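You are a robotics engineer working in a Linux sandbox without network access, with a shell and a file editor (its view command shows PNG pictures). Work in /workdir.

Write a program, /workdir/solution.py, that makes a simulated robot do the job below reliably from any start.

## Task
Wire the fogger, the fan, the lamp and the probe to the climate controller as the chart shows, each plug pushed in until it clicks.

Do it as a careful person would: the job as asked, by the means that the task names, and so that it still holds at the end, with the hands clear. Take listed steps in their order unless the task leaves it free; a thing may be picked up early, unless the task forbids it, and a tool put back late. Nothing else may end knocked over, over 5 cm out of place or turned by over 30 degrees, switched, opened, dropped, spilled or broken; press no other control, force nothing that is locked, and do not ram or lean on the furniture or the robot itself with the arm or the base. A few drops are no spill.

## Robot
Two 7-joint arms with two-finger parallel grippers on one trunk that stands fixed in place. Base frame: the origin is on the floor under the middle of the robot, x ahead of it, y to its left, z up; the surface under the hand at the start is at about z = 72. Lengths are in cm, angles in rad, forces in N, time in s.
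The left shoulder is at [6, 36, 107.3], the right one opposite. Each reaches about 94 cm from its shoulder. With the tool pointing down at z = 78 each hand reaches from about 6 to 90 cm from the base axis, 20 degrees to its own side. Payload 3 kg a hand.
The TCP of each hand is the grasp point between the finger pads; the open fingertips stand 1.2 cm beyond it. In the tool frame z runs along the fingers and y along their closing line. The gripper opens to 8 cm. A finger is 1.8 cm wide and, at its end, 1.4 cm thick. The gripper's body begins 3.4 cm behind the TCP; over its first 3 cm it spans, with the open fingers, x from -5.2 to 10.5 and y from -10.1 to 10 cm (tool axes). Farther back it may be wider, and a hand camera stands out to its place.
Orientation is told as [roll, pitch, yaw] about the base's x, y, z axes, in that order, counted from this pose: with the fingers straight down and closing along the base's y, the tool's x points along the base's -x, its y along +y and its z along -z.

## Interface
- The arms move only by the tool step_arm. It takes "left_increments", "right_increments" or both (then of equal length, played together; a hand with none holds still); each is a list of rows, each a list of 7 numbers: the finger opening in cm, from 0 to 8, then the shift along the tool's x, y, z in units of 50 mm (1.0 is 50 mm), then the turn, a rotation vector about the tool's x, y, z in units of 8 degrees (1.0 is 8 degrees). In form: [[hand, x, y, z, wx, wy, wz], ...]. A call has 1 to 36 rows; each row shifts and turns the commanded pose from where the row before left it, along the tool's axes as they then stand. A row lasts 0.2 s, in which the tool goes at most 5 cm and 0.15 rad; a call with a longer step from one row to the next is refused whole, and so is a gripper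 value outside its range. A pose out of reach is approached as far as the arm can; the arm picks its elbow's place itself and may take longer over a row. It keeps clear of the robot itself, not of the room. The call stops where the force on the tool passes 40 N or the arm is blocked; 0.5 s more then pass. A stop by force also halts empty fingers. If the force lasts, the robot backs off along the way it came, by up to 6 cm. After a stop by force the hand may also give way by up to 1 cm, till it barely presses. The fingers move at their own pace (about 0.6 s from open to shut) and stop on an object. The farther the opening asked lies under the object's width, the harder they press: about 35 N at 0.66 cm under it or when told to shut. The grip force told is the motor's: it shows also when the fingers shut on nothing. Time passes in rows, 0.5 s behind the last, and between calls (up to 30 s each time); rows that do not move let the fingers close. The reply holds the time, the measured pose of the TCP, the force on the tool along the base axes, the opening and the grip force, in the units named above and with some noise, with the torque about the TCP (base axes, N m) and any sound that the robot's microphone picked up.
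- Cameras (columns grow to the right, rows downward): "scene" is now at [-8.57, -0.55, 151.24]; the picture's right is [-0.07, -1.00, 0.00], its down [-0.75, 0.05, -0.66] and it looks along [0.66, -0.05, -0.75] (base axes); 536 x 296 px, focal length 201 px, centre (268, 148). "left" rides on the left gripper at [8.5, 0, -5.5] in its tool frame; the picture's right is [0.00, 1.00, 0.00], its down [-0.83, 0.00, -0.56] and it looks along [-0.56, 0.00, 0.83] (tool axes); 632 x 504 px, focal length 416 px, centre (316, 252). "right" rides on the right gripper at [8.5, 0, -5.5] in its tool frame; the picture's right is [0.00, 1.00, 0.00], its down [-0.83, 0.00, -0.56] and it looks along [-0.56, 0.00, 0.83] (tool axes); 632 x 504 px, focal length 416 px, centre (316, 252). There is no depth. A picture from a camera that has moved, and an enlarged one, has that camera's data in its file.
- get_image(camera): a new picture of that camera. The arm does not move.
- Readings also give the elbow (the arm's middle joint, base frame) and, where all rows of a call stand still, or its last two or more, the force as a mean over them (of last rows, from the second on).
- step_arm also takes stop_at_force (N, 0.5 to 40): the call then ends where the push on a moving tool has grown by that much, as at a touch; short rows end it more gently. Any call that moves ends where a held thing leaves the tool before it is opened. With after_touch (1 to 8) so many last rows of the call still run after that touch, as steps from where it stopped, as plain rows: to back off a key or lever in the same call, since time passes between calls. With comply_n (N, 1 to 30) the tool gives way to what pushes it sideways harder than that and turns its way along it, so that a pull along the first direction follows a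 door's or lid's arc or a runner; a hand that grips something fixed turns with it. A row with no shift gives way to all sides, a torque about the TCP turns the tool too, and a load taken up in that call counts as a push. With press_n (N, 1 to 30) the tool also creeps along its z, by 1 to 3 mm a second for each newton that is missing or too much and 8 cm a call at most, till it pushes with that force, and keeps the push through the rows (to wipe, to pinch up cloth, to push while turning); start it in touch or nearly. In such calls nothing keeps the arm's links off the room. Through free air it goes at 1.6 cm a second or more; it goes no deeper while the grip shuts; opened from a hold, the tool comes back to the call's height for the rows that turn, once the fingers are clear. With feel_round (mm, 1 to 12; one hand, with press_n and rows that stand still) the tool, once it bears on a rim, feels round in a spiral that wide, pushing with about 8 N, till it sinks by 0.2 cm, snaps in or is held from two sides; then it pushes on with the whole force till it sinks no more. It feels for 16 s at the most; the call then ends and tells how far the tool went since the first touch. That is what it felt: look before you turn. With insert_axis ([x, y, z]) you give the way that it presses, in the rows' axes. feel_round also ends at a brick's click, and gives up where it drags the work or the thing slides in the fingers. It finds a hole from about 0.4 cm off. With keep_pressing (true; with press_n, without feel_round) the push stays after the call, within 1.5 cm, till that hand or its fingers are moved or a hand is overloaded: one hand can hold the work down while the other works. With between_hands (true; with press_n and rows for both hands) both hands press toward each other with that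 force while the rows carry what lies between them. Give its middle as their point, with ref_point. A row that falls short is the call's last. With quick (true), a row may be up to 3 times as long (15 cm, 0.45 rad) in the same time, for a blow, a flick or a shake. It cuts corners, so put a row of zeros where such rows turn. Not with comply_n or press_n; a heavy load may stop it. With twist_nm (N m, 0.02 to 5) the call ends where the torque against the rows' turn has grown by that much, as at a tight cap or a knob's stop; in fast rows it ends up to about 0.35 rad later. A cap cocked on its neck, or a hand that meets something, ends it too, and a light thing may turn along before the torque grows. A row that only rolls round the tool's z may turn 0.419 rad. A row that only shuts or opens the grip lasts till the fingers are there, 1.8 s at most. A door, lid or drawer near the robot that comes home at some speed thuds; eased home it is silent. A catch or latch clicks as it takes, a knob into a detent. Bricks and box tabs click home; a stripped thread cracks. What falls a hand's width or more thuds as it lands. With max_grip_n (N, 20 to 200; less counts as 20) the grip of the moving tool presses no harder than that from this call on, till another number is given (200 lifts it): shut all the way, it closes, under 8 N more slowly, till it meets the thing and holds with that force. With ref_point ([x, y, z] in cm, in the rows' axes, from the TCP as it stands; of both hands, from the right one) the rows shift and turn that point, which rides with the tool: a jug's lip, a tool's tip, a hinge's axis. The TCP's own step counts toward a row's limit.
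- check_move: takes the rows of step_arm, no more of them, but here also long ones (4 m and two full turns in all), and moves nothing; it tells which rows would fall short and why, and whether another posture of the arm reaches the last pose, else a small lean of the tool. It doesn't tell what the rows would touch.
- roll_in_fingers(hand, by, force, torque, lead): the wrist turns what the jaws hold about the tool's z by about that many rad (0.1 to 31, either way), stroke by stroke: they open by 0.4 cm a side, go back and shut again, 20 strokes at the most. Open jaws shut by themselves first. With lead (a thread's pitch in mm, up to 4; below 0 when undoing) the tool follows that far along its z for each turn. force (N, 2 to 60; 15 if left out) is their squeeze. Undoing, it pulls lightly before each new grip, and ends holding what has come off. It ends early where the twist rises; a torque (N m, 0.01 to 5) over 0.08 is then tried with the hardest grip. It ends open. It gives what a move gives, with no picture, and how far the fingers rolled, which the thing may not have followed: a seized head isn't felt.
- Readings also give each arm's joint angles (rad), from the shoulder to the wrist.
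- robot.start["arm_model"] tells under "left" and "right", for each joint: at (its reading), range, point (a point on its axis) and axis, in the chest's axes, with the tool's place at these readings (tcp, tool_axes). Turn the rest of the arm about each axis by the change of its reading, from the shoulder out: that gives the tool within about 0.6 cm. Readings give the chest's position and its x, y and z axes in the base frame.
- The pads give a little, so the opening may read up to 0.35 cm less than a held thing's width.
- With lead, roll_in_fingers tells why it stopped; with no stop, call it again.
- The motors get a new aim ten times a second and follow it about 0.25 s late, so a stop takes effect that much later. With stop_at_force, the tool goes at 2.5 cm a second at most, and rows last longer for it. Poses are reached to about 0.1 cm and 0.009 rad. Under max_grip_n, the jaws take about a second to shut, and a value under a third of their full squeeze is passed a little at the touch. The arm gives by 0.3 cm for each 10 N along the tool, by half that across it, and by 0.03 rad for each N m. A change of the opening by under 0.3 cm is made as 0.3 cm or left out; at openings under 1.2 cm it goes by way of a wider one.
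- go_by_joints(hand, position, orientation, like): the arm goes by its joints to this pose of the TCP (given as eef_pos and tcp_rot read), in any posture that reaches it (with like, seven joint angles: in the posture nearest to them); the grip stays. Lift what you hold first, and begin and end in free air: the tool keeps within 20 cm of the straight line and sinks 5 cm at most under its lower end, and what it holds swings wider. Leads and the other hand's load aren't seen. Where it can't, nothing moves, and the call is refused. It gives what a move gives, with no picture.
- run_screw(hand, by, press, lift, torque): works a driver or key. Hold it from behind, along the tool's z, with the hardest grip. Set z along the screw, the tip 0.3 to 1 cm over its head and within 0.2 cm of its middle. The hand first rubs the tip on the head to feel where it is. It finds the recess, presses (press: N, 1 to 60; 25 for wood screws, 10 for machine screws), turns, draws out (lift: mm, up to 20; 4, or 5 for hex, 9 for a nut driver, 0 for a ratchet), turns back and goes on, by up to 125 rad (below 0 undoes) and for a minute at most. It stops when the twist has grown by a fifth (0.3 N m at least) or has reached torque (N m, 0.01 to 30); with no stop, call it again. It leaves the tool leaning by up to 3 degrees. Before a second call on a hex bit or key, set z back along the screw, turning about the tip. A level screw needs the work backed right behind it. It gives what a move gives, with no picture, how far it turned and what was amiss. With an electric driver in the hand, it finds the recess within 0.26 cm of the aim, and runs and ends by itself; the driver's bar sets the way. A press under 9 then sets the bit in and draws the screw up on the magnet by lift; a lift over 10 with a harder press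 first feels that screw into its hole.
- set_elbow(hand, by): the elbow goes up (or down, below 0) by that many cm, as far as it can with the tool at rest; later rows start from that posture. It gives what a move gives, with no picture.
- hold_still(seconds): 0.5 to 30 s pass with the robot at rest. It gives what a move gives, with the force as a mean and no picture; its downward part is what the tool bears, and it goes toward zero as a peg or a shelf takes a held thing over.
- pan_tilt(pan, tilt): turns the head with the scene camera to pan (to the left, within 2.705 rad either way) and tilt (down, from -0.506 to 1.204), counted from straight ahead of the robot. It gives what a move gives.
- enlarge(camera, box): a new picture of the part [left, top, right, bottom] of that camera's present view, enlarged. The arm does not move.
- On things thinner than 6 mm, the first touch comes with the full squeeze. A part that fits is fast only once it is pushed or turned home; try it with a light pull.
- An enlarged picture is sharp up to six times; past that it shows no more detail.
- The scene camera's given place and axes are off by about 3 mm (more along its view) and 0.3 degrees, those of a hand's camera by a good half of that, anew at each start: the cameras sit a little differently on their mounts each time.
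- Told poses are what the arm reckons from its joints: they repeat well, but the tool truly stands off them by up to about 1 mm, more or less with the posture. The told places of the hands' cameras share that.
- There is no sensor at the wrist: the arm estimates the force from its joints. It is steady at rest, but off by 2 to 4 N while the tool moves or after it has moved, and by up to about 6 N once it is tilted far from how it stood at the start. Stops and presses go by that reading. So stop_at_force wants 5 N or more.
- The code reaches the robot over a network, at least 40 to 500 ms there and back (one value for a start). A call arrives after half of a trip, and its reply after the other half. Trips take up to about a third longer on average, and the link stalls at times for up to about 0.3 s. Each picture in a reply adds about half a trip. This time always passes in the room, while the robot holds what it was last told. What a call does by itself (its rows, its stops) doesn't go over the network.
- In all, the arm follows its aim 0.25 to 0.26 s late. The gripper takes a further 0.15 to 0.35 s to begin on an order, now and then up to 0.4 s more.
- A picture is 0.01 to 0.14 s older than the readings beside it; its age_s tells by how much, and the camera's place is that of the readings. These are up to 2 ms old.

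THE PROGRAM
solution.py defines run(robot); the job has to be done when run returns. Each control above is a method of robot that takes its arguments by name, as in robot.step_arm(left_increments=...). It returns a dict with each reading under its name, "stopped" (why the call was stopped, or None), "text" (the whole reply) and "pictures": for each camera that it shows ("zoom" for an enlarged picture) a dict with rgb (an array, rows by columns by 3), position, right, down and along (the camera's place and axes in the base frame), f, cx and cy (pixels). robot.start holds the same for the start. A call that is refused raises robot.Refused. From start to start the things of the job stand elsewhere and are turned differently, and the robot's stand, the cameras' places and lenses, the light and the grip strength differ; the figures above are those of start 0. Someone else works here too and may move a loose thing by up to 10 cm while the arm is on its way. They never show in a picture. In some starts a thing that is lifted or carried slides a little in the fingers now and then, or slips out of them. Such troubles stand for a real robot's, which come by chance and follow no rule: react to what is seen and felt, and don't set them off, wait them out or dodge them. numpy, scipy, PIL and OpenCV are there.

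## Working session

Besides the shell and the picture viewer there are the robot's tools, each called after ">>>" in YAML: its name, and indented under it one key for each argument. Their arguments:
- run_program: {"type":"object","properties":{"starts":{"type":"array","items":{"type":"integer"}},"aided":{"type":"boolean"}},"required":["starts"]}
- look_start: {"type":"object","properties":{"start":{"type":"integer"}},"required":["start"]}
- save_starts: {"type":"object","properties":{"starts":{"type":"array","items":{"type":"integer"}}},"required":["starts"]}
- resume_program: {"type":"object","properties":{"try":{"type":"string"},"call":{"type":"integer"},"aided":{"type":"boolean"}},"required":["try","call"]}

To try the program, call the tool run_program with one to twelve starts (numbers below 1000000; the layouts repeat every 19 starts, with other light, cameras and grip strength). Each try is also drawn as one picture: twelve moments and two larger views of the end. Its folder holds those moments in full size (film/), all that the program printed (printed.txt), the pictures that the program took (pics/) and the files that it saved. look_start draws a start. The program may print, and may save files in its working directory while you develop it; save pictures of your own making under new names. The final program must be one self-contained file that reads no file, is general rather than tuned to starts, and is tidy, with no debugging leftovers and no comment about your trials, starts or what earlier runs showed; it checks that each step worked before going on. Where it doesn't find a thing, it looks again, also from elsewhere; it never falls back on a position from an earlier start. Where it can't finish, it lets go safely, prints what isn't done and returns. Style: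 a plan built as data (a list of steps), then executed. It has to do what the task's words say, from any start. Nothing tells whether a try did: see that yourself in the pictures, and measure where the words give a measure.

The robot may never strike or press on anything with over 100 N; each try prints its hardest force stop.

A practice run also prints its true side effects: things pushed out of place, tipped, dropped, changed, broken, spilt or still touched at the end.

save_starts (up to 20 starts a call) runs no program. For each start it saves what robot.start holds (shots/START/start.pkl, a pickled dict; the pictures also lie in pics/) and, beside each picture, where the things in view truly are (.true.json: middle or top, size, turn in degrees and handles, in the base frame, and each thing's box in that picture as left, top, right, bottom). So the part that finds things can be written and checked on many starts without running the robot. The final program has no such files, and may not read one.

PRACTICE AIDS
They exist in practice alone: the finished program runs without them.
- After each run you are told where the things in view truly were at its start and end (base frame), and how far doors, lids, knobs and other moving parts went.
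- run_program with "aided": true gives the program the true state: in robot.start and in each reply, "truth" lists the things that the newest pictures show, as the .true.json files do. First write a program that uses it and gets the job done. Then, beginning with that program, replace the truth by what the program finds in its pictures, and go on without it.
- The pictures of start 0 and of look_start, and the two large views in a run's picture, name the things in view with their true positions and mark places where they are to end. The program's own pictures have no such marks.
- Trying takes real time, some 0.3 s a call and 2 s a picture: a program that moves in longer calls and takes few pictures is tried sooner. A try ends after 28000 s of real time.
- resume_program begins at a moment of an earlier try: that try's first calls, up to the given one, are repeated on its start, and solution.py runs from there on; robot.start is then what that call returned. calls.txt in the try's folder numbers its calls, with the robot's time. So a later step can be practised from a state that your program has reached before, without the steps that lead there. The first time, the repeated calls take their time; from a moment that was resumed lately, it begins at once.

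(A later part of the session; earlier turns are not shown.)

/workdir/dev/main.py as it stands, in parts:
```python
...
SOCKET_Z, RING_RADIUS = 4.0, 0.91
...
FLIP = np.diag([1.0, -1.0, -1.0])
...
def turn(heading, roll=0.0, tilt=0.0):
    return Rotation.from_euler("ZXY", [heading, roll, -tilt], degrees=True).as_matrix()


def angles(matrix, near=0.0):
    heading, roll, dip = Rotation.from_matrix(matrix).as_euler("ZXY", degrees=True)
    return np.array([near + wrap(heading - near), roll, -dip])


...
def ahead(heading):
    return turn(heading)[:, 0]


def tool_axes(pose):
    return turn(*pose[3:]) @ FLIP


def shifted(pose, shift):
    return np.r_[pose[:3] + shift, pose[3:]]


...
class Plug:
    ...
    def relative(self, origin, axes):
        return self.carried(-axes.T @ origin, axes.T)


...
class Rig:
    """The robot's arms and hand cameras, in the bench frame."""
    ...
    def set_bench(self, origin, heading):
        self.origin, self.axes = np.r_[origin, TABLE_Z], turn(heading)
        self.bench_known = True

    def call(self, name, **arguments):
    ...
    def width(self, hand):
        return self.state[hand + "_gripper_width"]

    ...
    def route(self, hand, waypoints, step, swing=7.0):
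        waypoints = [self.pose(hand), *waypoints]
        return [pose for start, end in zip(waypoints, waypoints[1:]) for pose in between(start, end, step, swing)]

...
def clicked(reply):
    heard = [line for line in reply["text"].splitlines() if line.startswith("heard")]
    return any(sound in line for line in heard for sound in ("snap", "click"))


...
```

View /workdir/runs/010_start17/film.png

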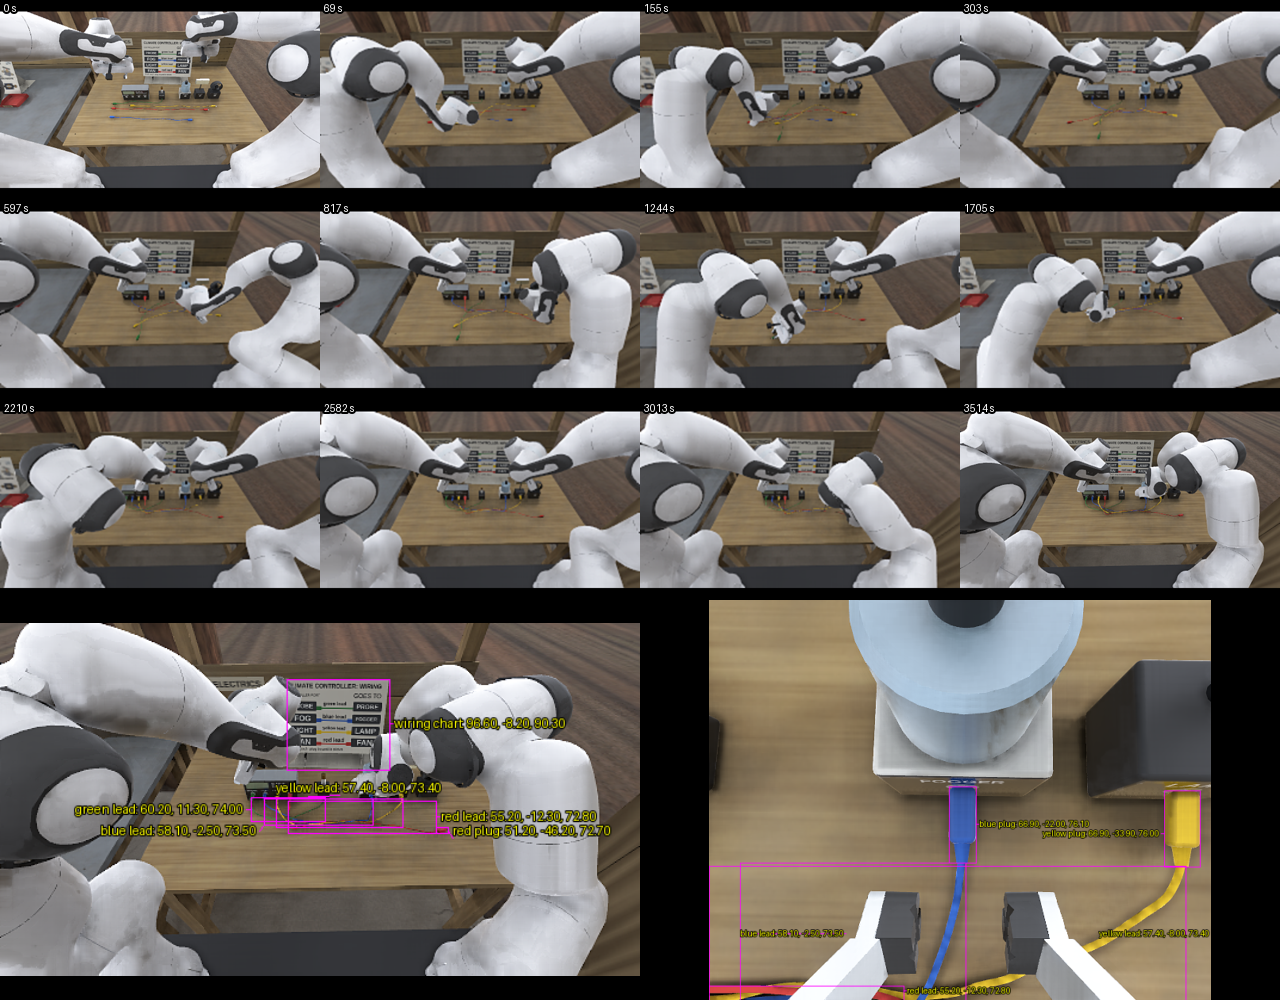

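```bash
cd /workdir; grep -n "press_n\|is_home\|held Plug\|-> True\|-> False\|^.\{12\}connect\|    !! \|-> (\[" runs/010_start17/trace.txt | sed 's/stopped in row 10 ([a-z]* hand)://; s/ j \[[^]]*\]//; s/  */ /g' | awk 'NR>12 && NR<130' | cut -c1-260
```

```text
206: 137 193.7 held Plug(blue [-21.46 -43.42 4.94] [-94.48 -0.09 -0.86] q0.74) rel Plug(blue [1.02 0.08 -1.13] [-1.58 -0.01 -0.96] q0.74) TRUE-est [-0.05 0.09 0.26] yaw -93.0 tilt 90
214: 142 201.8 -> ([-0.21 -40.33 3.84], 1.00)
217: 143 201.8 held Plug(blue [-6.84 -40.28 5.93] [1.58 -0.04 3.77] q0.67) rel Plug(blue [1.08 -0.17 -1.19] [-0.1 -0.04 2.99] q0.67) TRUE-est [-0.07 0.14 0.27] yaw 1.0 tilt 91
221: 147 216.2 . step r 10 {'press_n': 22, 'feel_round': 3} [-3.07 -40.16 5.22 -0.25 0.18 39.42] F [-0.9, 0.9, -0.7] w 1.33 el 56 it sank and bears again, or is held from two sides; the commanded pose is now went since the first touch: [0.37, 0.0, 0.14]
222: 148 219.1 . step r 10 {'press_n': 30} [-3.04 -40.15 5.27 -0.21 0.09 38.39] F [-29.7, -4.6, 5.6] w 1.33 el 56 
224: 149 220.9 !! the right arm fell short of its pose
225: 149 220.9 !! the right arm fell short of its pose
252: 167 246.8 held Plug(blue [-7.54 -40.93 4.97] [-17.33 0.03 1.5] q0.72) rel Plug(blue [0.8 -0.12 -1.08] [-1.64 0.31 1.28] q0.72) TRUE-est [0.03 0.1 0.23] yaw -16.0 tilt 88
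260: 172 250.1 -> ([-0.25 -40.32 3.83], 1.00)
263: 173 250.1 held Plug(blue [-6.97 -40.07 6.03] [2.14 0.23 -0.02] q0.66) rel Plug(blue [0.77 -0.16 -1.07] [0.68 0.26 1.27] q0.66) TRUE-est [0.06 0.14 0.27] yaw 1.0 tilt 87
267: 177 264.9 . step r 10 {'press_n': 22, 'feel_round': 3} [-2.85 -40.14 5.1 -0.77 -0.3 41.08] F [1.0, -1.4, -1.6] w 1.33 el 58 it sank and bears again, or is held from two sides; the commanded pose is now went since the first touch: [0.35, 0.01, 0.12]
268: 178 267.7 . step r 10 {'press_n': 30} [-2.53 -40.14 5.07 -0.74 -0.48 40.17] F [-30.2, -3.1, 6.4] w 1.33 el 59 heard: snap
272: 180 272.6 !! the right arm fell short of its pose
273: 180 272.6 !! the right arm fell short of its pose
274: 180 272.6 !! the right arm fell short of its pose
449: 289 463.8 connect red/left
468: 301 477.4 held Plug(red [-21.58 15.6 5.19] [106.01 -0.13 2.66] q0.85) rel Plug(red [0.93 -0.24 -0.93] [0.07 0.12 2.8] q0.85) TRUE-est [-0.21 -0.14 0.01] yaw 106.0 tilt 90
476: 306 483.3 -> ([-0.14 -7.74 4.16], 1.00)
479: 307 483.3 held Plug(red [-6.75 -7.13 5.9] [0.06 0.39 1.33] q0.81) rel Plug(red [0.97 -0 -0.9] [-0.16 0.1 4.56] q0.81) TRUE-est [-0.04 -0.01 -0] yaw 1.0 tilt 92
506: 328 510.7 held Plug(red [-14.13 2.62 5.32] [50.01 -0.04 -3.32] q0.94) rel Plug(red [0.97 -0.13 -0.79] [-1.42 -0.12 -3.64] q0.94) TRUE-est [-0.17 -0.06 -0.12] yaw 51.0 tilt 88
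514: 333 514.8 -> ([-0.13 -7.75 4.19], 1.00)
517: 334 514.8 held Plug(red [-6.93 -7.41 5.91] [2.23 -0.44 7.52] q0.90) rel Plug(red [0.93 0.02 -0.83] [0.74 -0.13 4.22] q0.90) TRUE-est [-0.07 0.07 -0.01] yaw 2.0 tilt 91
544: 355 542.6 held Plug(red [-14.92 4.12 5.36] [71.13 0.06 -3.1] q0.89) rel Plug(red [0.94 -0.14 -0.71] [-0.65 0.26 -2.97] q0.89) TRUE-est [-0.17 -0.05 -0.06] yaw 72.0 tilt 85
552: 360 547.4 -> ([-0.12 -7.75 4.18], 1.00)
555: 361 547.4 held Plug(red [-6.87 -7.39 6.04] [1.22 0.36 0.22] q0.91) rel Plug(red [0.94 0.01 -0.72] [0.41 0.3 -3.03] q0.91) TRUE-est [-0.13 0.05 -0.04] yaw 2.0 tilt 88
557: 363 556.0 . step l 10 {'press_n': 22, 'feel_round': 3} [-2.6 -7.74 4.88 0 0.44 46.01] F [0.9, 0.1, -0.3] w 1.33 el 108 it sank and bears again, or is held from two sides; the commanded pose is now t went since the first touch: [0.65, 0.0, 0.06] heard: sna
562: 366 560.1 is_home red/left View
563: 366 560.1 -> True
566: 368 564.8 connect red/right
585: 380 577.7 held Plug(red [-15.36 -55 5.01] [-104.39 0.02 1.19] q0.89) rel Plug(red [0.96 0.09 -1.46] [-2.03 -0.2 1.63] q0.89) TRUE-est [-0.05 0.07 0.19] yaw -103.0 tilt 90
593: 385 586.1 -> ([-0.17 -64.25 3.9], 1.00)
596: 386 586.1 held Plug(red [-6.88 -64.19 5.78] [1.3 -0.43 5.13] q0.92) rel Plug(red [0.89 -0.27 -1.6] [-0.71 -0.32 7.21] q0.92) TRUE-est [-0.03 0.05 0.32] yaw 1.0 tilt 88
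624: 408 620.4 held Plug(red [-20.62 -51.59 5.13] [-111.99 -0.04 -7.31] q0.93) rel Plug(red [1.06 0.15 -1.05] [-2.03 0.05 -7.23] q0.93) TRUE-est [0 0.15 0.27] yaw -111.0 tilt 87
652: 430 647.7 held Plug(red [-21.64 -52.43 4.99] [-105.62 -0.01 -3.39] q0.87) rel Plug(red [0.99 0.11 -1.16] [-0.5 -0.13 -3.19] q0.87) TRUE-est [-0.07 -0 0.21] yaw -104.0 tilt 89
660: 435 657.8 -> ([-0.16 -64.25 3.93], 1.00)
663: 436 657.8 held Plug(red [-6.85 -64.29 5.88] [0.95 0.08 6.13] q0.89) rel Plug(red [1.02 -0.2 -1.22] [0.19 -0.18 2.94] q0.89) TRUE-est [-0.07 0.05 0.22] yaw 0.0 tilt 95
667: 440 680.9 . step r 10 {'press_n': 22, 'feel_round': 3} [-3.08 -63.95 5.2 -1.4 -0.43 40.68] F [-7.1, -3.0, -5.0] w 1.33 el 28 went since the first touch: [0.27, 0.11, 0.04]
668: 441 683.8 . step r 10 {'press_n': 30} [-2.96 -63.97 5.22 -1.28 -0.31 40.28] F [-29.8, -4.4, -3.4] w 1.33 el 28 
670: 442 685.6 !! the right arm fell short of its pose
671: 442 685.6 !! the right arm fell short of its pose
699: 462 713.4 held Plug(red [-7.96 -64.38 4.88] [-19.02 0 4.72] q1.00) rel Plug(red [1.05 -0.1 -1.22] [-0.04 0.08 4.8] q1.00) TRUE-est [-0.05 0.04 0.32] yaw -19.0 tilt 90
727: 484 746.5 held Plug(red [-22.65 -64.22 4.98] [-86.07 -0 -2.28] q0.89) rel Plug(red [0.96 0.1 -1.14] [-0.85 -0.21 -2.48] q0.89) TRUE-est [0.03 0.09 0.22] yaw -85.0 tilt 90
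734: 488 746.5 !! the fan socket is out of reach
735: 488 746.5 !! the fan socket is out of reach
736: 488 746.5 !! the fan socket is out of reach
762: 506 772.3 held Plug(red [-22.54 -64.29 5] [-86.26 -0.08 -2.41] q0.89) rel Plug(red [0.98 0.04 -1.12] [-1.31 -0.17 -2.73] q0.89) TRUE-est [0.02 0.06 0.3] yaw -85.0 tilt 90
769: 510 772.3 !! the fan socket is out of reach
770: 510 772.3 !! the fan socket is out of reach
771: 510 772.3 !! the fan socket is out of reach
797: 528 798.1 held Plug(red [-22.59 -64.31 5.03] [-86.27 -0.05 -2.54] q0.91) rel Plug(red [0.97 0.08 -1.12] [-1.13 0.07 -2.75] q0.91) TRUE-est [-0.03 0.08 0.27] yaw -85.0 tilt 90
804: 532 798.1 !! the fan socket is out of reach
805: 532 798.1 !! the fan socket is out of reach
806: 532 798.1 !! the fan socket is out of reach
832: 550 824.5 held Plug(red [-22.47 -64.34 5] [-86.31 -0.12 -4.38] q0.94) rel Plug(red [0.96 0.08 -1.09] [-1.29 0.17 -4.37] q0.94) TRUE-est [-0.04 0 0.3] yaw -85.0 tilt 89
839: 554 824.5 !! the fan socket is out of reach
840: 554 824.5 !! the fan socket is out of reach
841: 554 824.5 !! the fan socket is out of reach
867: 572 850.3 held Plug(red [-22.35 -64.43 4.87] [-85.98 -0.13 -5.35] q0.93) rel Plug(red [1.03 0.06 -1.16] [-1.32 -0.22 -5.67] q0.93) TRUE-est [0.03 0 0.33] yaw -85.0 tilt 90
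874: 576 850.3 !! the fan socket is out of reach
875: 576 850.3 !! the fan socket is out of reach
876: 576 850.3 !! the fan socket is out of reach
902: 594 876.5 held Plug(red [-22.18 -64.52 5] [-85.87 -0.06 -6.35] q0.94) rel Plug(red [1.02 0.06 -1.12] [-1.57 0.01 -6.67] q0.94) TRUE-est [-0.03 -0.01 0.3] yaw -85.0 tilt 89
909: 598 876.5 !! the fan socket is out of reach
910: 598 876.5 !! the fan socket is out of reach
911: 598 876.5 !! the fan socket is out of reach
919: 604 889.2 connect yellow/left
937: 616 902.5 held Plug(yellow [-25.28 -2.05 5.2] [129.14 -0.02 2.67] q0.81) rel Plug(yellow [0.92 -0.23 -0.87] [0.59 -0.1 2.58] q0.81) TRUE-est [-0.21 -0.18 -0] yaw 128.0 tilt 90
946: 622 910.0 -> ([-0.18 -2.73 4.3], 1.00)
949: 623 910.0 held Plug(yellow [-6.94 -2.28 5.99] [-0.79 -0.06 0.28] q0.82) rel Plug(yellow [0.97 0.04 -0.88] [-0.17 -0.05 2.88] q0.82) TRUE-est [-0.06 0.04 -0.09] yaw 0.0 tilt 90
953: 627 930.1 . step l 10 {'press_n': 22, 'feel_round': 3} [-2.92 -2.69 5.25 -0.11 0 40.22] F [-2.9, -1.0, 0.9] w 1.33 el 109 it sank and bears again, or is held from two sides; the commanded pose is now t went since the first touch: [0.31, 0.05, 0.11]
954: 628 933.0 . step l 10 {'press_n': 30} [-2.58 -2.76 5.2 -0.04 0.09 39.19] F [-30.1, 3.9, 7.2] w 1.33 el 108 heard: snap
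958: 630 937.7 !! the left arm fell short of its pose
959: 630 937.7 !! the left arm fell short of its pose
960: 630 937.7 !! the left arm fell short of its pose
984: 642 956.2 !! the yellow plug for the LIGHT socket is not to be seen
1009: 655 973.4 !! the yellow plug for the LIGHT socket is not to be seen
1033: 667 991.7 !! the yellow plug for the LIGHT socket is not to be seen
1056: 679 1009.2 !! the yellow plug for the LIGHT socket is not to be seen
1100: 705 1049.1 !! the yellow plug for the LIGHT socket is not to be seen
1125: 718 1067.0 !! the yellow plug for the LIGHT socket is not to be seen
1150: 731 1085.6 !! the yellow plug for the LIGHT socket is not to be seen
1175: 744 1103.0 !! the yellow plug for the LIGHT socket is not to be seen
1180: 747 1106.8 connect yellow/right
1199: 759 1119.6 held Plug(yellow [-16.55 -56.19 4.99] [-101.29 -0.12 -4.76] q0.90) rel Plug(yellow [0.91 0.06 -1.42] [-2.65 -0.5 -5.13] q0.90) TRUE-est [-0.06 0.05 0.21] yaw -99.0 tilt 90
1208: 765 1127.9 -> ([-0.2 -52.37 3.82], 1.00)
1211: 766 1127.9 held Plug(yellow [-6.89 -52.38 6.04] [3.95 -14.95 -3.03] q0.93) rel Plug(yellow [0.92 -0.25 -1.4] [1.31 -0.18 -8.07] q0.93) TRUE-est [-0.02 0.24 0.16] yaw 1.0 tilt 95
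1239: 788 1158.0 held Plug(yellow [-15.33 -57.99 5.04] [-86.87 -0.03 -4.25] q0.97) rel Plug(yellow [0.95 0.07 -1.19] [-1.37 -0.07 -4.05] q0.97) TRUE-est [0.01 0.05 0.26] yaw -86.0 tilt 90
1247: 793 1163.8 -> ([-0.22 -52.39 3.81], 1.00)
1250: 794 1163.8 held Plug(yellow [-6.9 -52.26 6.01] [2.4 -14.89 0.37] q0.91) rel Plug(yellow [0.89 -0.3 -1.36] [0.82 0.08 -3.46] q0.91) TRUE-est [-0.01 0.23 0.29] yaw 1.0 tilt 94
1253: 797 1172.4 . step r 10 {'press_n': 22, 'feel_round': 3} [-2.76 -51.81 4.89 -1.61 -15.4 46.23] F [-2.6, -0.2, -0.6] w 1.33 el 62 it sank and bears again, or is held from two sides; the commanded pose is now went since the first touch: [0.88, 0.0, 0.01] he
1258: 800 1176.5 is_home yellow/right View
1259: 800 1176.5 -> True
1264: 804 1184.1 connect green/left
1282: 816 1198.1 held Plug(green [-33.38 -3.16 5.11] [165.21 -0.08 3.14] q0.63) rel Plug(green [0.87 -0.23 -0.95] [-0.47 -0.16 3.45] q0.63) TRUE-est [-0.31 -0.16 -0.01] yaw 165.0 tilt 90
1291: 822 1212.4 -> ([-0.11 7.23 4.08], 1.00)
1294: 823 1212.4 held Plug(green [-7.19 7.73 5.92] [0.62 14.64 2.84] q0.94) rel Plug(green [0.94 -0.01 -1.14] [0.17 -0.23 5.99] q0.94) TRUE-est [0.2 0.03 -0.02] yaw 1.0 tilt 86
1321: 845 1249.3 held Plug(green [-33.93 -2.27 5.21] [114.08 0.02 3.74] q0.66) rel Plug(green [1.05 -0.21 -0.95] [-0.38 -0.06 3.93] q0.66) TRUE-est [-0.26 0.04 -0.01] yaw 114.0 tilt 90
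1330: 851 1263.7 -> ([-0.1 7.25 4.07], 1.00)
1333: 852 1263.7 held Plug(green [-7.33 7.76 5.95] [0.14 14.89 1.34] q0.91) rel Plug(green [1.04 -0 -1.1] [-0.07 -0.1 5.2] q0.91) TRUE-est [0.13 0.01 0.05] yaw 0.0 tilt 87
1360: 874 1301.6 held Plug(green [-35.08 -1.88 5.15] [134.27 -0.16 -4.46] q0.62) rel Plug(green [1.05 -0.17 -1.04] [-0.42 -0.08 -4.44] q0.62) TRUE-est [-0.31 0.05 -0.05] yaw 134.0 tilt 90
1369: 880 1316.6 -> ([-0.11 7.25 4.09], 1.00)
1372: 881 1316.6 held Plug(green [-7.29 7.64 6.06] [-0.05 15.07 2.98] q0.82) rel Plug(green [1.07 -0.01 -1.01] [-0.38 -0.07 -1.39] q0.82) TRUE-est [0.1 0.03 -0.06] yaw 1.0 tilt 94
1376: 885 1326.9 . step l 10 {'press_n': 22, 'feel_round': 3} [-2.72 7 5.01 0.2 15.05 45.27] F [-2.5, 0.3, 2.5] w 1.33 el 106 it sank and bears again, or is held from two sides; the commanded pose is now t went since the first touch: [0.63, -0.02, 0.07] heard:
1381: 888 1330.8 is_home green/left View
1382: 888 1330.8 -> True
1391: 895 1340.3 is_home blue/left View
1392: 895 1340.3 -> True
1394: 896 1340.3 is_home red/left View
1395: 896 1340.3 -> False
1397: 897 1340.3 is_home green/left View
1398: 897 1340.3 -> True
1402: 900 1344.2 is_home yellow/right View
1403: 900 1344.2 -> True
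1456: 935 1403.6 !! the right arm fell short of its pose
1457: 935 1403.6 !! the right arm fell short of its pose
1481: 951 1425.5 held Plug(blue [-7.93 -40.54 4.92] [-7.76 -0.06 6.46] q0.87) rel Plug(blue [0.99 -0.12 -1.11] [0.03 -0.06 6.14] q0.87) TRUE-est [0.03 0.1 0.28] yaw -8.0 tilt 87
1509: 973 1455.7 held Plug(blue [-18.62 -40.42 4.95] [-58.08 0.07 -1.08] q0.77) rel Plug(blue [0.91 -0.01 -1.15] [-1.25 -0.21 -1.17] q0.77) TRUE-est [0.01 0.09 0.25] yaw -56.0 tilt 89
```

```bash
cd /workdir; sed -n '585,600p;655,736p' runs/010_start17/trace.txt | sed 's/stopped in row 10 ([a-z]* hand)://; s/  */ /g' | cut -c1-250; ls runs/010_start17/pics | head -20; head -30 runs/010_start17/calls.txt | cut -c1-150
```

```text
 380 577.7 held Plug(red [-15.36 -55 5.01] [-104.39 0.02 1.19] q0.89) rel Plug(red [0.96 0.09 -1.46] [-2.03 -0.2 1.63] q0.89) TRUE-est [-0.05 0.07 0.19] yaw -103.0 tilt 90
 380 577.7 plug_in red/right Plug(red [-15.46 -54.9 0.7] [-101.62 -0 -0] q0.88)
 380 577.7 choose_roll red/right [0 -64 4]
 381 577.7 -> 0
 383 586.1 . step r 16 {'stop_at_force': 14} [-7.73 -63.95 7.41 2 -0.08 42.91] F [1.7, 0.5, -3.4] w 1.32 j [-1.1 0.8 0.8 2.1 -2.8 0.2 -1] el 29 
 384 586.1 . get_image {'camera': 'right'}
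 385 586.1 . enlarge {'camera': 'right', 'box': [252, 106, 386, 213]}
 385 586.1 fit_ring View [0 -64 4]
 385 586.1 -> ([-0.17 -64.25 3.9], 1.00)
 385 586.1 measure_held right View
 386 586.1 . enlarge {'camera': 'right', 'box': [182, 280, 427, 475]}
 386 586.1 held Plug(red [-6.88 -64.19 5.78] [1.3 -0.43 5.13] q0.92) rel Plug(red [0.89 -0.27 -1.6] [-0.71 -0.32 7.21] q0.92) TRUE-est [-0.03 0.05 0.32] yaw 1.0 tilt 88
 386 586.1 lay_down red/right Plug(red [-15.46 -54.9 0.7] [-101.62 -0 -0] q0.88)
 389 596.9 . step r 13 {'stop_at_force': 14} [-19.88 -49.27 6.3 -84.27 0.25 43.03] F [-0.3, -0.8, 0.9] w 1.3 j [-0.7 0.8 1 2.4 -1.5 1.4 -0.3] el 39 
 390 598.4 . step r 3 [-19.8 -49.1 3.56 -84.16 0.25 43.03] F [0.3, -1.7, 1.6] w 1.3 j [-0.6 0.8 0.9 2.3 -1.5 1.4 -0.2] el 39 
 391 600.0 . step r 3 {'stop_at_force': 6} [-19.84 -49.14 2.3 -84.26 -0.29 42.92] F [-0.5, -0.7, 0.8] w 1.3 j [-0.6 0.9 0.9 2.3 -1.5 1.4 -0.2] el 39 
 431 647.7 -> 0
 433 657.8 . step r 16 {'stop_at_force': 14} [-7.94 -64.11 7.04 0.77 0.27 48.19] F [0.8, -1.2, 0.2] w 1.33 j [-1.3 1 1 2.2 -2.9 0.4 -1.2] el 23 
 434 657.8 . get_image {'camera': 'right'}
 435 657.8 . enlarge {'camera': 'right', 'box': [246, 114, 378, 219]}
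 435 657.8 fit_ring View [0 -64 4]
 435 657.8 -> ([-0.16 -64.25 3.93], 1.00)
 435 657.8 measure_held right View
 436 657.8 . enlarge {'camera': 'right', 'box': [180, 279, 433, 480]}
 436 657.8 held Plug(red [-6.85 -64.29 5.88] [0.95 0.08 6.13] q0.89) rel Plug(red [1.02 -0.2 -1.22] [0.19 -0.18 2.94] q0.89) TRUE-est [-0.07 0.05 0.22] yaw 0.0 tilt 95
 437 661.0 . step r 4 [-5.06 -64.09 5.26 -0.3 -0.09 41.88] F [-0.7, -1.7, -1.0] w 1.33 j [-1.1 0.9 0.8 2.1 -2.6 0.3 -1.3] el 26 
 438 662.1 . step r 1 [-4.04 -63.98 5.17 -0.22 0 42.51] F [-0.1, -0.6, 0.3] w 1.33 j [-1.1 1 0.8 2 -2.6 0.3 -1.3] el 26 
 439 663.1 . step r 1 [-4.02 -64.08 5.25 -0.34 0 42] F [-0.1, 0.4, -0.5] w 1.33 j [-1.1 1 0.8 2 -2.6 0.3 -1.3] el 26 
 440 680.9 . step r 10 {'press_n': 22, 'feel_round': 3} [-3.08 -63.95 5.2 -1.4 -0.43 40.68] F [-7.1, -3.0, -5.0] w 1.33 j [-1 0.9 0.8 2 -2.5 0.3 -1.3] el 28 went since the first touch: [0.27, 0.11, 0.04]
 441 683.8 . step r 10 {'press_n': 30} [-2.96 -63.97 5.22 -1.28 -0.31 40.28] F [-29.8, -4.4, -3.4] w 1.33 j [-1 0.9 0.7 2 -2.5 0.3 -1.3] el 28 
 442 685.6 . step r 5 [-4.9 -63.69 5.41 -1.02 -0.39 41.31] F [1.6, 1.1, -2.0] w 1.33 j [-1.1 0.9 0.8 2.1 -2.6 0.3 -1.3] el 27 
 442 685.6 !! the right arm fell short of its pose
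 442 685.6 !! the right arm fell short of its pose
 442 685.6 recover right
 443 688.1 . step r 5 {'stop_at_force': 30} [-9 -63.65 5.3 -1.02 -0.39 41.31] F [1.0, -0.9, -0.1] w 1.33 j [-1.2 0.9 0.8 2.2 -2.7 0.4 -1.2] el 26 
 444 690.3 . step r 4 {'stop_at_force': 6} [-9 -63.71 1.87 -0.99 0.17 41.54] F [1.6, -0.8, 1.4] w 1.33 j [-1.2 1 0.8 2.1 -2.8 0.4 -1.2] el 24 
 445 691.8 . step r 2 [-9 -63.71 1.87 -0.99 0.17 41.54] F [1.6, -0.6, -0.2] w 2.62 j [-1.2 1 0.8 2.1 -2.8 0.4 -1.2] el 24 
 445 691.8 withdraw right
 446 693.4 . step r 4 [-9 -63.67 7.55 -1.05 0.17 41.37] F [-0.4, -1.0, -1.6] w 2.62 j [-1.2 0.8 0.9 2.2 -2.7 0.3 -1.2] el 27 
 447 694.5 . step r 1 [-8.99 -63.84 8.99 -0.93 0.17 41.37] F [0.5, -1.1, -1.0] w 2.62 j [-1.2 0.8 0.9 2.2 -2.6 0.3 -1.2] el 27 
 449 698.5 . step r 14 [-17.09 -48.93 30.98 -90.31 0.14 33.92] F [0.3, 0.2, -0.7] w 2.62 j [-0.9 -0.3 1.2 2.3 -0.3 1.1 -1.2] el 60 
 450 699.8 . set_ r 0 {'hand': 'right', 'by': 20} [-17.07 -48.92 30.96 -90.05 0.19 33.98] F [0.9, -1.8, -1.2] w 2.62 j [-0.8 -0.2 1.1 2.3 -0.4 1.1 -1.1] el 58 
 450 699.8 try_connecting red/right
 450 699.8 survey right (0, 0, 0)
 451 701.4 . step r 1 [-17.01 -48.98 30.97 -89.99 0.19 34.03] F [-0.6, 0.0, 0.8] w 8.0 j [-0.8 -0.2 1.1 2.3 -0.4 1.1 -1.1] el 58 
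 452 701.4 . get_image {'camera': 'right'}
 452 701.4 Plug(red [-7.98 -64.35 0.7] [-20.08 -0 -0] q1.00) TRUE-est [0.07 0.01 0.1] yaw -19.0 tilt 90
 452 701.4 Plug(yellow [-17.9 -62.6 0.7] [-101.22 -0 0] q0.97) TRUE-est [-0.02 0.06 -0] yaw -100.0 tilt 90
 452 701.4 best_grasp red/right Plug(red [-7.98 -64.35 0.7] [-20.08 -0 -0] q1.00)
 453 701.4 -> Grasp([-8.88 -64.02 1.6 -20.08 0 45] open 2.5 straight True cost 0.0)
 453 701.4 pick red/right Plug(red [-7.98 -64.35 0.7] [-20.08 -0 -0] q1.00) Grasp([-8.88 -64.02 1.6 -20.08 0 45] open 2.5 straight True cost 0.0)
 455 706.2 . step r 12 [-8.96 -64.03 8.59 -20.11 0 44.92] F [-0.7, 0.1, -1.2] w 2.53 j [-1.1 0.6 0.8 2.3 -2.6 0.5 -0.8] el 32 
 456 706.2 . get_image {'camera': 'right'}
 457 708.5 . step r 4 [-8.85 -64.04 3.44 -18.87 -0.08 44.98] F [-0.3, 1.4, 1.0] w 2.53 j [-1 0.8 0.7 2.2 -2.7 0.6 -0.8] el 30 
 458 710.1 . step r 4 {'stop_at_force': 6} [-8.87 -63.87 1.62 -18.98 -0.08 44.92] F [1.5, 0.5, -0.8] w 2.53 j [-1 0.8 0.7 2.2 -2.7 0.6 -0.8] el 29 
 459 711.7 . step r 2 [-8.87 -63.92 1.63 -19.5 -0.08 44.92] F [1.4, -0.8, 0.0] w 1.33 j [-1 0.8 0.7 2.2 -2.7 0.6 -0.8] el 29 
 460 713.4 . step r 4 [-8.93 -63.95 6.1 -18.98 -0.08 44.92] F [1.8, -0.3, 0.0] w 1.33 j [-1 0.7 0.8 2.3 -2.6 0.6 -0.9] el 31 
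 460 713.4 measure_held right
 461 713.4 . get_image {'camera': 'right'}
 462 713.4 . enlarge {'camera': 'right', 'box': [185, 276, 443, 482]}
 462 713.4 held Plug(red [-7.96 -64.38 4.88] [-19.02 0 4.72] q1.00) rel Plug(red [1.05 -0.1 -1.22] [-0.04 0.08 4.8] q1.00) TRUE-est [-0.05 0.04 0.32] yaw -19.0 tilt 90
 462 713.4 lay_down red/right Plug(red [-7.98 -64.35 0.7] [-20.08 -0 -0] q1.00)
 465 721.6 . step r 10 {'stop_at_force': 14} [-22.97 -62.95 5.93 -84.65 0.2 44.81] F [0.5, -1.3, -1.1] w 1.33 j [-1 0.6 0.9 2.5 -1.7 1.2 -0.3] el 35 
 466 723.0 . step r 3 [-23.08 -62.93 3.09 -85.22 0.2 44.81] F [1.0, 1.5, -0.5] w 1.33 j [-0.9 0.7 0.9 2.5 -1.7 1.2 -0.3] el 34 
 467 724.5 . step r 3 {'stop_at_force': 6} [-22.96 -62.96 2 -84.59 -0.2 44.92] F [0.4, 1.6, 0.8] w 1.33 j [-0.9 0.7 0.8 2.5 -1.8 1.3 -0.3] el 34 
 468 726.0 . step r 2 [-22.96 -62.96 1.96 -84.67 -0.28 45.09] F [0.0, 0.4, 1.3] w 2.62 j [-0.9 0.7 0.8 2.5 -1.8 1.3 -0.3] el 34 
 468 726.0 withdraw right
 469 727.8 . step r 5 [-23.02 -62.95 9.01 -84.62 -0.28 45.09] F [0.9, 0.5, 0.4] w 2.62 j [-1 0.5 1 2.6 -1.6 1.2 -0.4] el 37 
 471 730.8 . step r 9 [-16.95 -49.06 30.98 -89.9 -0.1 33.86] F [0.8, 1.1, -0.3] w 2.62 j [-1.5 0.3 1.9 2.3 -0.9 1.4 -0.8] el 42 
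 472 732.8 . set_ r 0 {'hand': 'right', 'by': 20} [-16.93 -49.16 31.01 -89.87 -0.14 33.98] F [1.0, -0.4, -1.8] w 2.62 j [-2.2 0.1 2.6 2.3 -0.7 1.2 -0.9] el 49 
 472 732.8 try_connecting red/right
 472 732.8 survey right (0, 0, 0)
 473 734.8 . step r 1 [-16.99 -48.94 31 -90.42 0.24 33.98] F [-0.1, -0.9, 0.8] w 8.0 j [-2.2 0.1 2.6 2.3 -0.7 1.2 -0.9] el 49 
 474 734.8 . get_image {'camera': 'right'}
 474 734.8 Plug(red [-22.64 -64.21 0.7] [-85.69 0 -0] q1.00) TRUE-est [0.03 -0.02 0.1] yaw -85.0 tilt 90
 474 734.8 Plug(yellow [-17.88 -62.57 0.7] [-100.32 -0 0] q0.96) TRUE-est [-0.03 0.03 0] yaw -100.0 tilt 90
 474 734.8 best_grasp red/right Plug(red [-22.64 -64.21 0.7] [-85.69 0 -0] q1.00)
 475 734.8 -> Grasp([-22.71 -63.25 1.6 -85.69 0 45] open 2.5 straight True cost 0.0)
 475 734.8 pick red/right Plug(red [-22.64 -64.21 0.7] [-85.69 0 -0] q1.00) Grasp([-22.71 -63.25 1.6 -85.69 0 45] open 2.5 straight True cost 0.0)
 477 739.1 . step r 10 [-22.71 -63.29 8.61 -85.81 -0.16 44.81] F [-0.7, -0.4, 0.4] w 2.5 j [-2.3 -0.4 2.3 2.6 -1.1 0.5 -0.5] el 59 
 478 739.1 . get_image {'camera': 'right'}
 479 741.5 . step r 5 [-22.75 -63.3 3.4 -85.33 0.2 45.21] F [0.2, -0.2, 0.0] w 2.5 j [-2.3 -0.6 2.4 2.5 -1.2 0.4 -0.4] el 62 
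 480 743.2 . step r 4 {'stop_at_force': 6} [-22.74 -63.33 1.58 -85.33 0.2 45.21] F [1.4, 1.3, 1.6] w 2.5 j [-2.4 -0.7 2.4 2.5 -1.2 0.4 -0.4] el 63 
 481 744.9 . step r 2 [-22.74 -63.33 1.6 -85.31 -0.28 45.09] F [0.0, 1.6, 1.3] w 1.33 j [-2.4 -0.7 2.4 2.5 -1.1 0.4 -0.4] el 63 
 482 746.5 . step r 4 [-22.83 -63.27 6.11 -85.22 0.2 45.21] F [1.0, 0.7, -0.2] w 1.33 j [-2.3 -0.5 2.3 2.6 -1.2 0.5 -0.5] el 61 
 482 746.5 measure_held right
 483 746.5 . get_image {'camera': 'right'}
 484 746.5 . enlarge {'camera': 'right', 'box': [190, 281, 451, 489]}
 484 746.5 held Plug(red [-22.65 -64.22 4.98] [-86.07 -0 -2.28] q0.89) rel Plug(red [0.96 0.1 -1.14] [-0.85 -0.21 -2.48] q0.89) TRUE-est [0.03 0.09 0.22] yaw -85.0 tilt 90
 484 746.5 plug_in red/right Plug(red [-22.64 -64.21 0.7] [-85.69 0 -0] q1.00)
 484 746.5 choose_roll red/right [0 -64 4]
 485 746.5 . check: right hand would fall short: row 3, 4, 5, 6 (row 3: joint 1, 5 at its end (1 is at the shoulder); short by 0.5 cm and 0.052 rad; another posture of the arm reac
 486 746.5 . check: right hand would fall short: row 3, 4, 5, 6 (row 3: joint 1, 5 at its end (1 is at the shoulder); short by 1.4 cm and 0.14 rad; another posture of the arm reach
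 487 746.5 . check: right hand would fall short: row 4, 5, 6 (row 4: joint 1, 5 at its end (1 is at the shoulder); short by 3.1 cm and 0.314 rad; another posture of the arm reaches
 488 746.5 . check: right hand would fall short: row 4, 5, 6, 7 (row 4: joint 1, 5 at its end (1 is at the shoulder); short by 2.9 cm and 0.297 rad; another posture of the arm reac
 488 746.5 !! the fan socket is out of reach
 488 746.5 !! the fan socket is out of reach
 488 746.5 !! the fan socket is out of reach
000_left.json
000_left.png
000_right.json
000_right.png
000_scene.json
000_scene.png
002_left.json
002_left.png
004_right.json
004_right.png
015_left.json
015_left.png
020_left.json
020_left.png
026_left.json
026_left.png
027_zoom.json
027_zoom.png
040_left.json
040_left.png
1 1.6 s step_arm
2 1.9 s get_image
3 4.4 s step_arm
4 4.8 s get_image
5 5.4 s check_move
6 9.4 s step_arm
7 11.1 s step_arm
8 11.4 s check_move
9 15.4 s step_arm
10 17.1 s step_arm
11 18.2 s step_arm
12 18.5 s get_image
13 19.6 s check_move
14 19.9 s check_move
15 22.8 s step_arm
16 23.1 s get_image
17 25.2 s step_arm
18 26.8 s step_arm
19 28.4 s step_arm
20 30.1 s step_arm
21 30.4 s get_image
22 30.9 s enlarge
23 31.5 s check_move
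24 31.8 s check_move
25 34.3 s step_arm
26 35.8 s step_arm
27 37.2 s step_arm
28 38.7 s step_arm
29 40.7 s step_arm
30 41.1 s check_move
```

```bash
cd /workdir
cat > dev/x1.py <<'EOF'


def run(robot):
    rig = Rig(robot); rig.set_bench(np.array([68.7, 18.24]), 0.02); h = 'right'
    rig.state = robot.step_arm(right_increments=[[0, 0, 0, 0, 0, 0, 0]])
    rig.headings[h] = 0.0; rig.openings[h] = 0.0
    np.set_printoptions(precision=2, suppress=True)
    S = np.array([-0.2, -40.24, 4.0])
    def truth():
        T = [t for t in robot.get_image(camera=h)['truth'] if t['name'] == 'blue plug' and t['centre'][1] < 0][0]
        return Plug('blue', (np.array(T['centre']) - rig.origin) @ rig.axes, turn(T['yaw'] + 90, 0, T['tilt'] - 90))
    def go(p):
        for _ in range(3):
            if np.linalg.norm(rig.pose(h)[:3] - p[:3]) > 0.07 or np.abs(rig.pose(h) - p)[3:].max() > 0.6:
                r = rig.call('step_arm', right_increments=rig.rows(h, rig.route(h, [p], 0.8)))
                if r['stopped']: print('   go stopped', r['stopped'][:80], r['right_force'])
    def short(r):
        w = [l[l.index('touch:') + 6:] for l in r['text'].splitlines() if 'went since' in l]
        return f"click={clicked(r)} {rig.pose(h)} F{r['right_force']} M{r['right_moment']} {w[:1]}"
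    still = [0, 0, 0, 0, 0, 0, 0]
    for tau, dy, dz in ((0, 0, 0), (-4, 0, 0), (4, 0, 0), (-8, 0, 0), (8, 0, 0), (0, 0.2, 0), (0, 0, 0.2), (0, 0, -0.2)):
        for method in 'ABD':
            go(np.array([-6.5, -40.2, 5.0, 0, 0, 45]))
            p = rig.pose(h); held = truth().relative(p[:3], tool_axes(p))
            skew, _, tilt = angles(turn(0, 0, 45) @ FLIP @ held.axes)
            pose = np.array([0, 0, 0, 0, 0, 45 - tilt + tau])
            near = shifted(pose, S + [-0.4, dy, dz] - tool_axes(pose) @ held.tip)
            go(near); t0 = rig.state['t']
            ax = (ahead(0) @ tool_axes(rig.pose(h))).tolist()
            if method == 'A': r = rig.call('step_arm', right_increments=[still] * 10, press_n=25, insert_axis=ax, feel_round=3)
            if method == 'B': r = rig.call('step_arm', right_increments=[still] * 15, press_n=28, insert_axis=ax)
            if method == 'D': r = rig.call('step_arm', right_increments=rig.rows(h, rig.route(h, [shifted(rig.pose(h), [2.4, 0, 0])], 0.15)), stop_at_force=30)
            print(method, tau, dy, dz, 'rel', (turn(0, 0, 45) @ FLIP @ held.middle), '%.0f %.0f' % (skew, tilt), 'dt %.0f' % (r['t'] - t0), short(r))
            if not clicked(r):
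                p = rig.pose(h); tip = S - p[:3]
                rows = [[0, 0, 0, 0, 0, s * 1.5 / 8, 0] for s in (1, 1, 1, 1, -1, -1, -1, -1, -1, -1, -1, -1, 1, 1, 1, 1)]
                for part in (rows[:4], rows[4:12], rows[12:]):
                    p = rig.pose(h)
                    r = rig.call('step_arm', right_increments=part, press_n=28, insert_axis=(ahead(0) @ tool_axes(p)).tolist(), ref_point=((S - p[:3]) @ tool_axes(p)).tolist())
                    print('     rock', short(r))
                    if clicked(r): break
            r = rig.call('step_arm', right_increments=rig.rows(h, rig.route(h, [shifted(rig.pose(h), [-3.5, 0, 0])], 0.3)))
            if r['stopped']: print('   pull stopped', r['stopped'][:80], r['right_force'])
            if rig.width(h) < 1: print('lost'); return
EOF
cat dev/main.py dev/x1.py > solution.py
```

```text
(no output)
```

>>> resume_program:
  try: "010_start17"
  call: 143
  aided: true

```text
start 17: the program ran to its end; ended at 540 s after 169 calls; force stops 6, the hardest at 40 N; side effects: blue lead b is still touched; picture: runs/011_start17/film.png
truly, at the start (base frame, cm): blue lead middle [49.3, 5.7, 72.2]; blue plug middle [51.0, 34.1, 72.7], turned -4.0 degrees; blue plug middle [47.4, -22.7, 72.7], turned 176.0 degrees; yellow lead middle [60.9, -11.3, 72.2]; yellow plug middle [61.8, 20.6, 72.7], turned -2.0 degrees; yellow plug middle [60.0, -43.3, 72.7], turned 178.0 degrees; red lead middle [58.0, -0.9, 72.2]; red plug middle [59.3, 34.5, 72.7], turned -2.0 degrees; red plug middle [56.6, -36.4, 72.7], turned 178.0 degrees; green lead middle [65.8, 13.7, 72.3]; green plug middle [64.3, 35.1, 72.7], turned 3.0 degrees; wiring chart middle [96.6, -8.2, 90.3], turned -93.0 degrees
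truly, at the end (base frame, cm): blue lead middle [56.3, -0.4, 73.3]; blue plug middle [66.9, 20.5, 76.0], turned -89.0 degrees; blue plug middle [64.7, -22.0, 75.8], turned -90.0 degrees; yellow lead middle [55.8, -11.5, 72.4]; yellow plug middle [44.9, 15.9, 72.7], turned 32.0 degrees; yellow plug middle [51.6, -40.7, 72.7], turned 173.0 degrees; red lead middle [53.7, 0.1, 72.3]; red plug middle [46.4, 34.6, 72.7], turned 13.0 degrees; red plug middle [53.6, -34.6, 72.7], turned 164.0 degrees; green lead middle [54.1, 7.4, 72.6]; green plug middle [34.3, 12.9, 72.7], turned 77.0 degrees; wiring chart middle [96.6, -8.2, 90.3], turned -93.0 degrees
.4, -0.12, -0.15] []
A 8 0 0 rel [ 0.49 -0.07 -1.27] -1 1 dt 12 click=True [ -2.28 -40.24   5.19   1.7    0.66  47.27] F[1.5, -0.1, -2.6] M[-0.24, -0.29, -0.37] [' [0.77, -0.13, 0.34]']
B 8 0 0 rel [ 0.44 -0.12 -1.28] -0 -0 dt 4 click=False [ -3.   -40.08   4.81  -0.29   0.18  52.2 ] F[-26.3, -4.9, 6.4] M[-0.24, -0.28, -0.07] []
     rock click=False [ -3.06 -40.07   4.51  -0.34   0.    57.87] F[-28.1, -3.7, 5.5] M[-0.33, -0.15, -0.24] []
     rock click=False [ -2.8  -40.09   4.96  -0.34   0.    45.61] F[-28.4, -4.5, 3.4] M[-0.21, 0.13, -0.26] []
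     rock click=False [ -2.88 -40.08   4.71  -0.36  -0.11  51.51] F[-29.9, -3.5, 3.8] M[-0.26, 0.1, -0.33] []
D 8 0 0 rel [ 0.39 -0.11 -1.35] -0 4 dt 4 click=False [ -2.68 -40.1    5.1   -0.1   -0.15  48.42] F[-1.9, -1.3, 1.3] M[-0.26, -0.13, -0.14] []
     rock click=False [ -2.79 -40.1    4.89  -0.11   0.17  53.97] F[-30.3, -4.1, 8.6] M[-0.33, -0.19, -0.17] []
     rock click=True [ -2.04 -40.11   5.32  -0.04   0.    42.4 ] F[-20.5, -4.4, 4.7] M[-0.36, -0.28, -0.17] []
A 0 0.2 0 rel [ 0.34 -0.04 -1.39] -1 4 dt 5 click=True [ -1.94 -40.1    5.48  -1.05  -0.54  37.93] F[-1.6, -1.2, 0.6] M[-0.22, -0.24, -0.15] [' [0.73, 0.01, 0.07]']
B 0 0.2 0 rel [ 0.29 -0.02 -1.37] 0 5 dt 4 click=True [ -1.93 -40.11   5.42   0.52  -0.22  39.31] F[-27.7, -6.8, 5.3] M[-0.57, -0.13, -0.17] []
D 0 0.2 0 rel [ 0.37 -0.06 -1.32] -1 5 dt 4 click=True [ -1.93 -40.1    5.38  -0.22  -0.22  39.08] F[-3.5, -2.2, -0.7] M[-0.41, -0.13, -0.09] []
A 0 0 0.2 rel [ 0.36 -0.05 -1.38] -1 6 dt 4 click=False [ -2.14 -40.11   5.67  -0.32   0.41  36.5 ] F[1.5, 0.8, 2.6] M[-0.2, -0.27, -0.19] [' [0.41, 0.03, 0.13]']
     rock click=True [ -1.9  -40.13   5.44   0.12   0.13  41.31] F[-25.8, -2.9, 5.5] M[-0.4, -0.3, -0.09] []
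B 0 0 0.2 rel [ 0.31 -0.01 -1.42] -0 3 dt 4 click=True [ -1.89 -40.12   5.54  -0.06  -0.09  40.91] F[-26.0, -3.0, 2.4] M[-0.49, -0.07, -0.07] []
D 0 0 0.2 rel [ 0.22 -0.08 -1.39] 0 0 dt 4 click=True [ -1.93 -40.11   5.52   0.     0.    44.18] F[-27.9, -5.5, 3.6] M[-0.37, -0.09, -0.25] []
A 0 0 -0.2 rel [ 0.12 -0.12 -1.34] 0 -4 dt 4 click=True [ -1.95 -40.13   5.35  -0.05  -0.12  46.18] F[-0.4, -1.1, -2.1] M[-0.24, -0.33, -0.11] [' [0.93, -0.02, 0.21]']
B 0 0 -0.2 rel [ 0.11 -0.03 -1.43] -1 -0 dt 4 click=True [ -1.93 -40.15   5.34   0.25   0.37  44.12] F[-27.2, -6.8, 7.5] M[-0.32, 0.0, 0.1] []
D 0 0 -0.2 rel [ 0.18 -0.09 -1.41] 0 1 dt 4 click=True [ -1.96 -40.13   5.27   0.16   0.29  42.92] F[-26.4, -5.3, 8.1] M[-0.45, 0.13, -0.21] []
```

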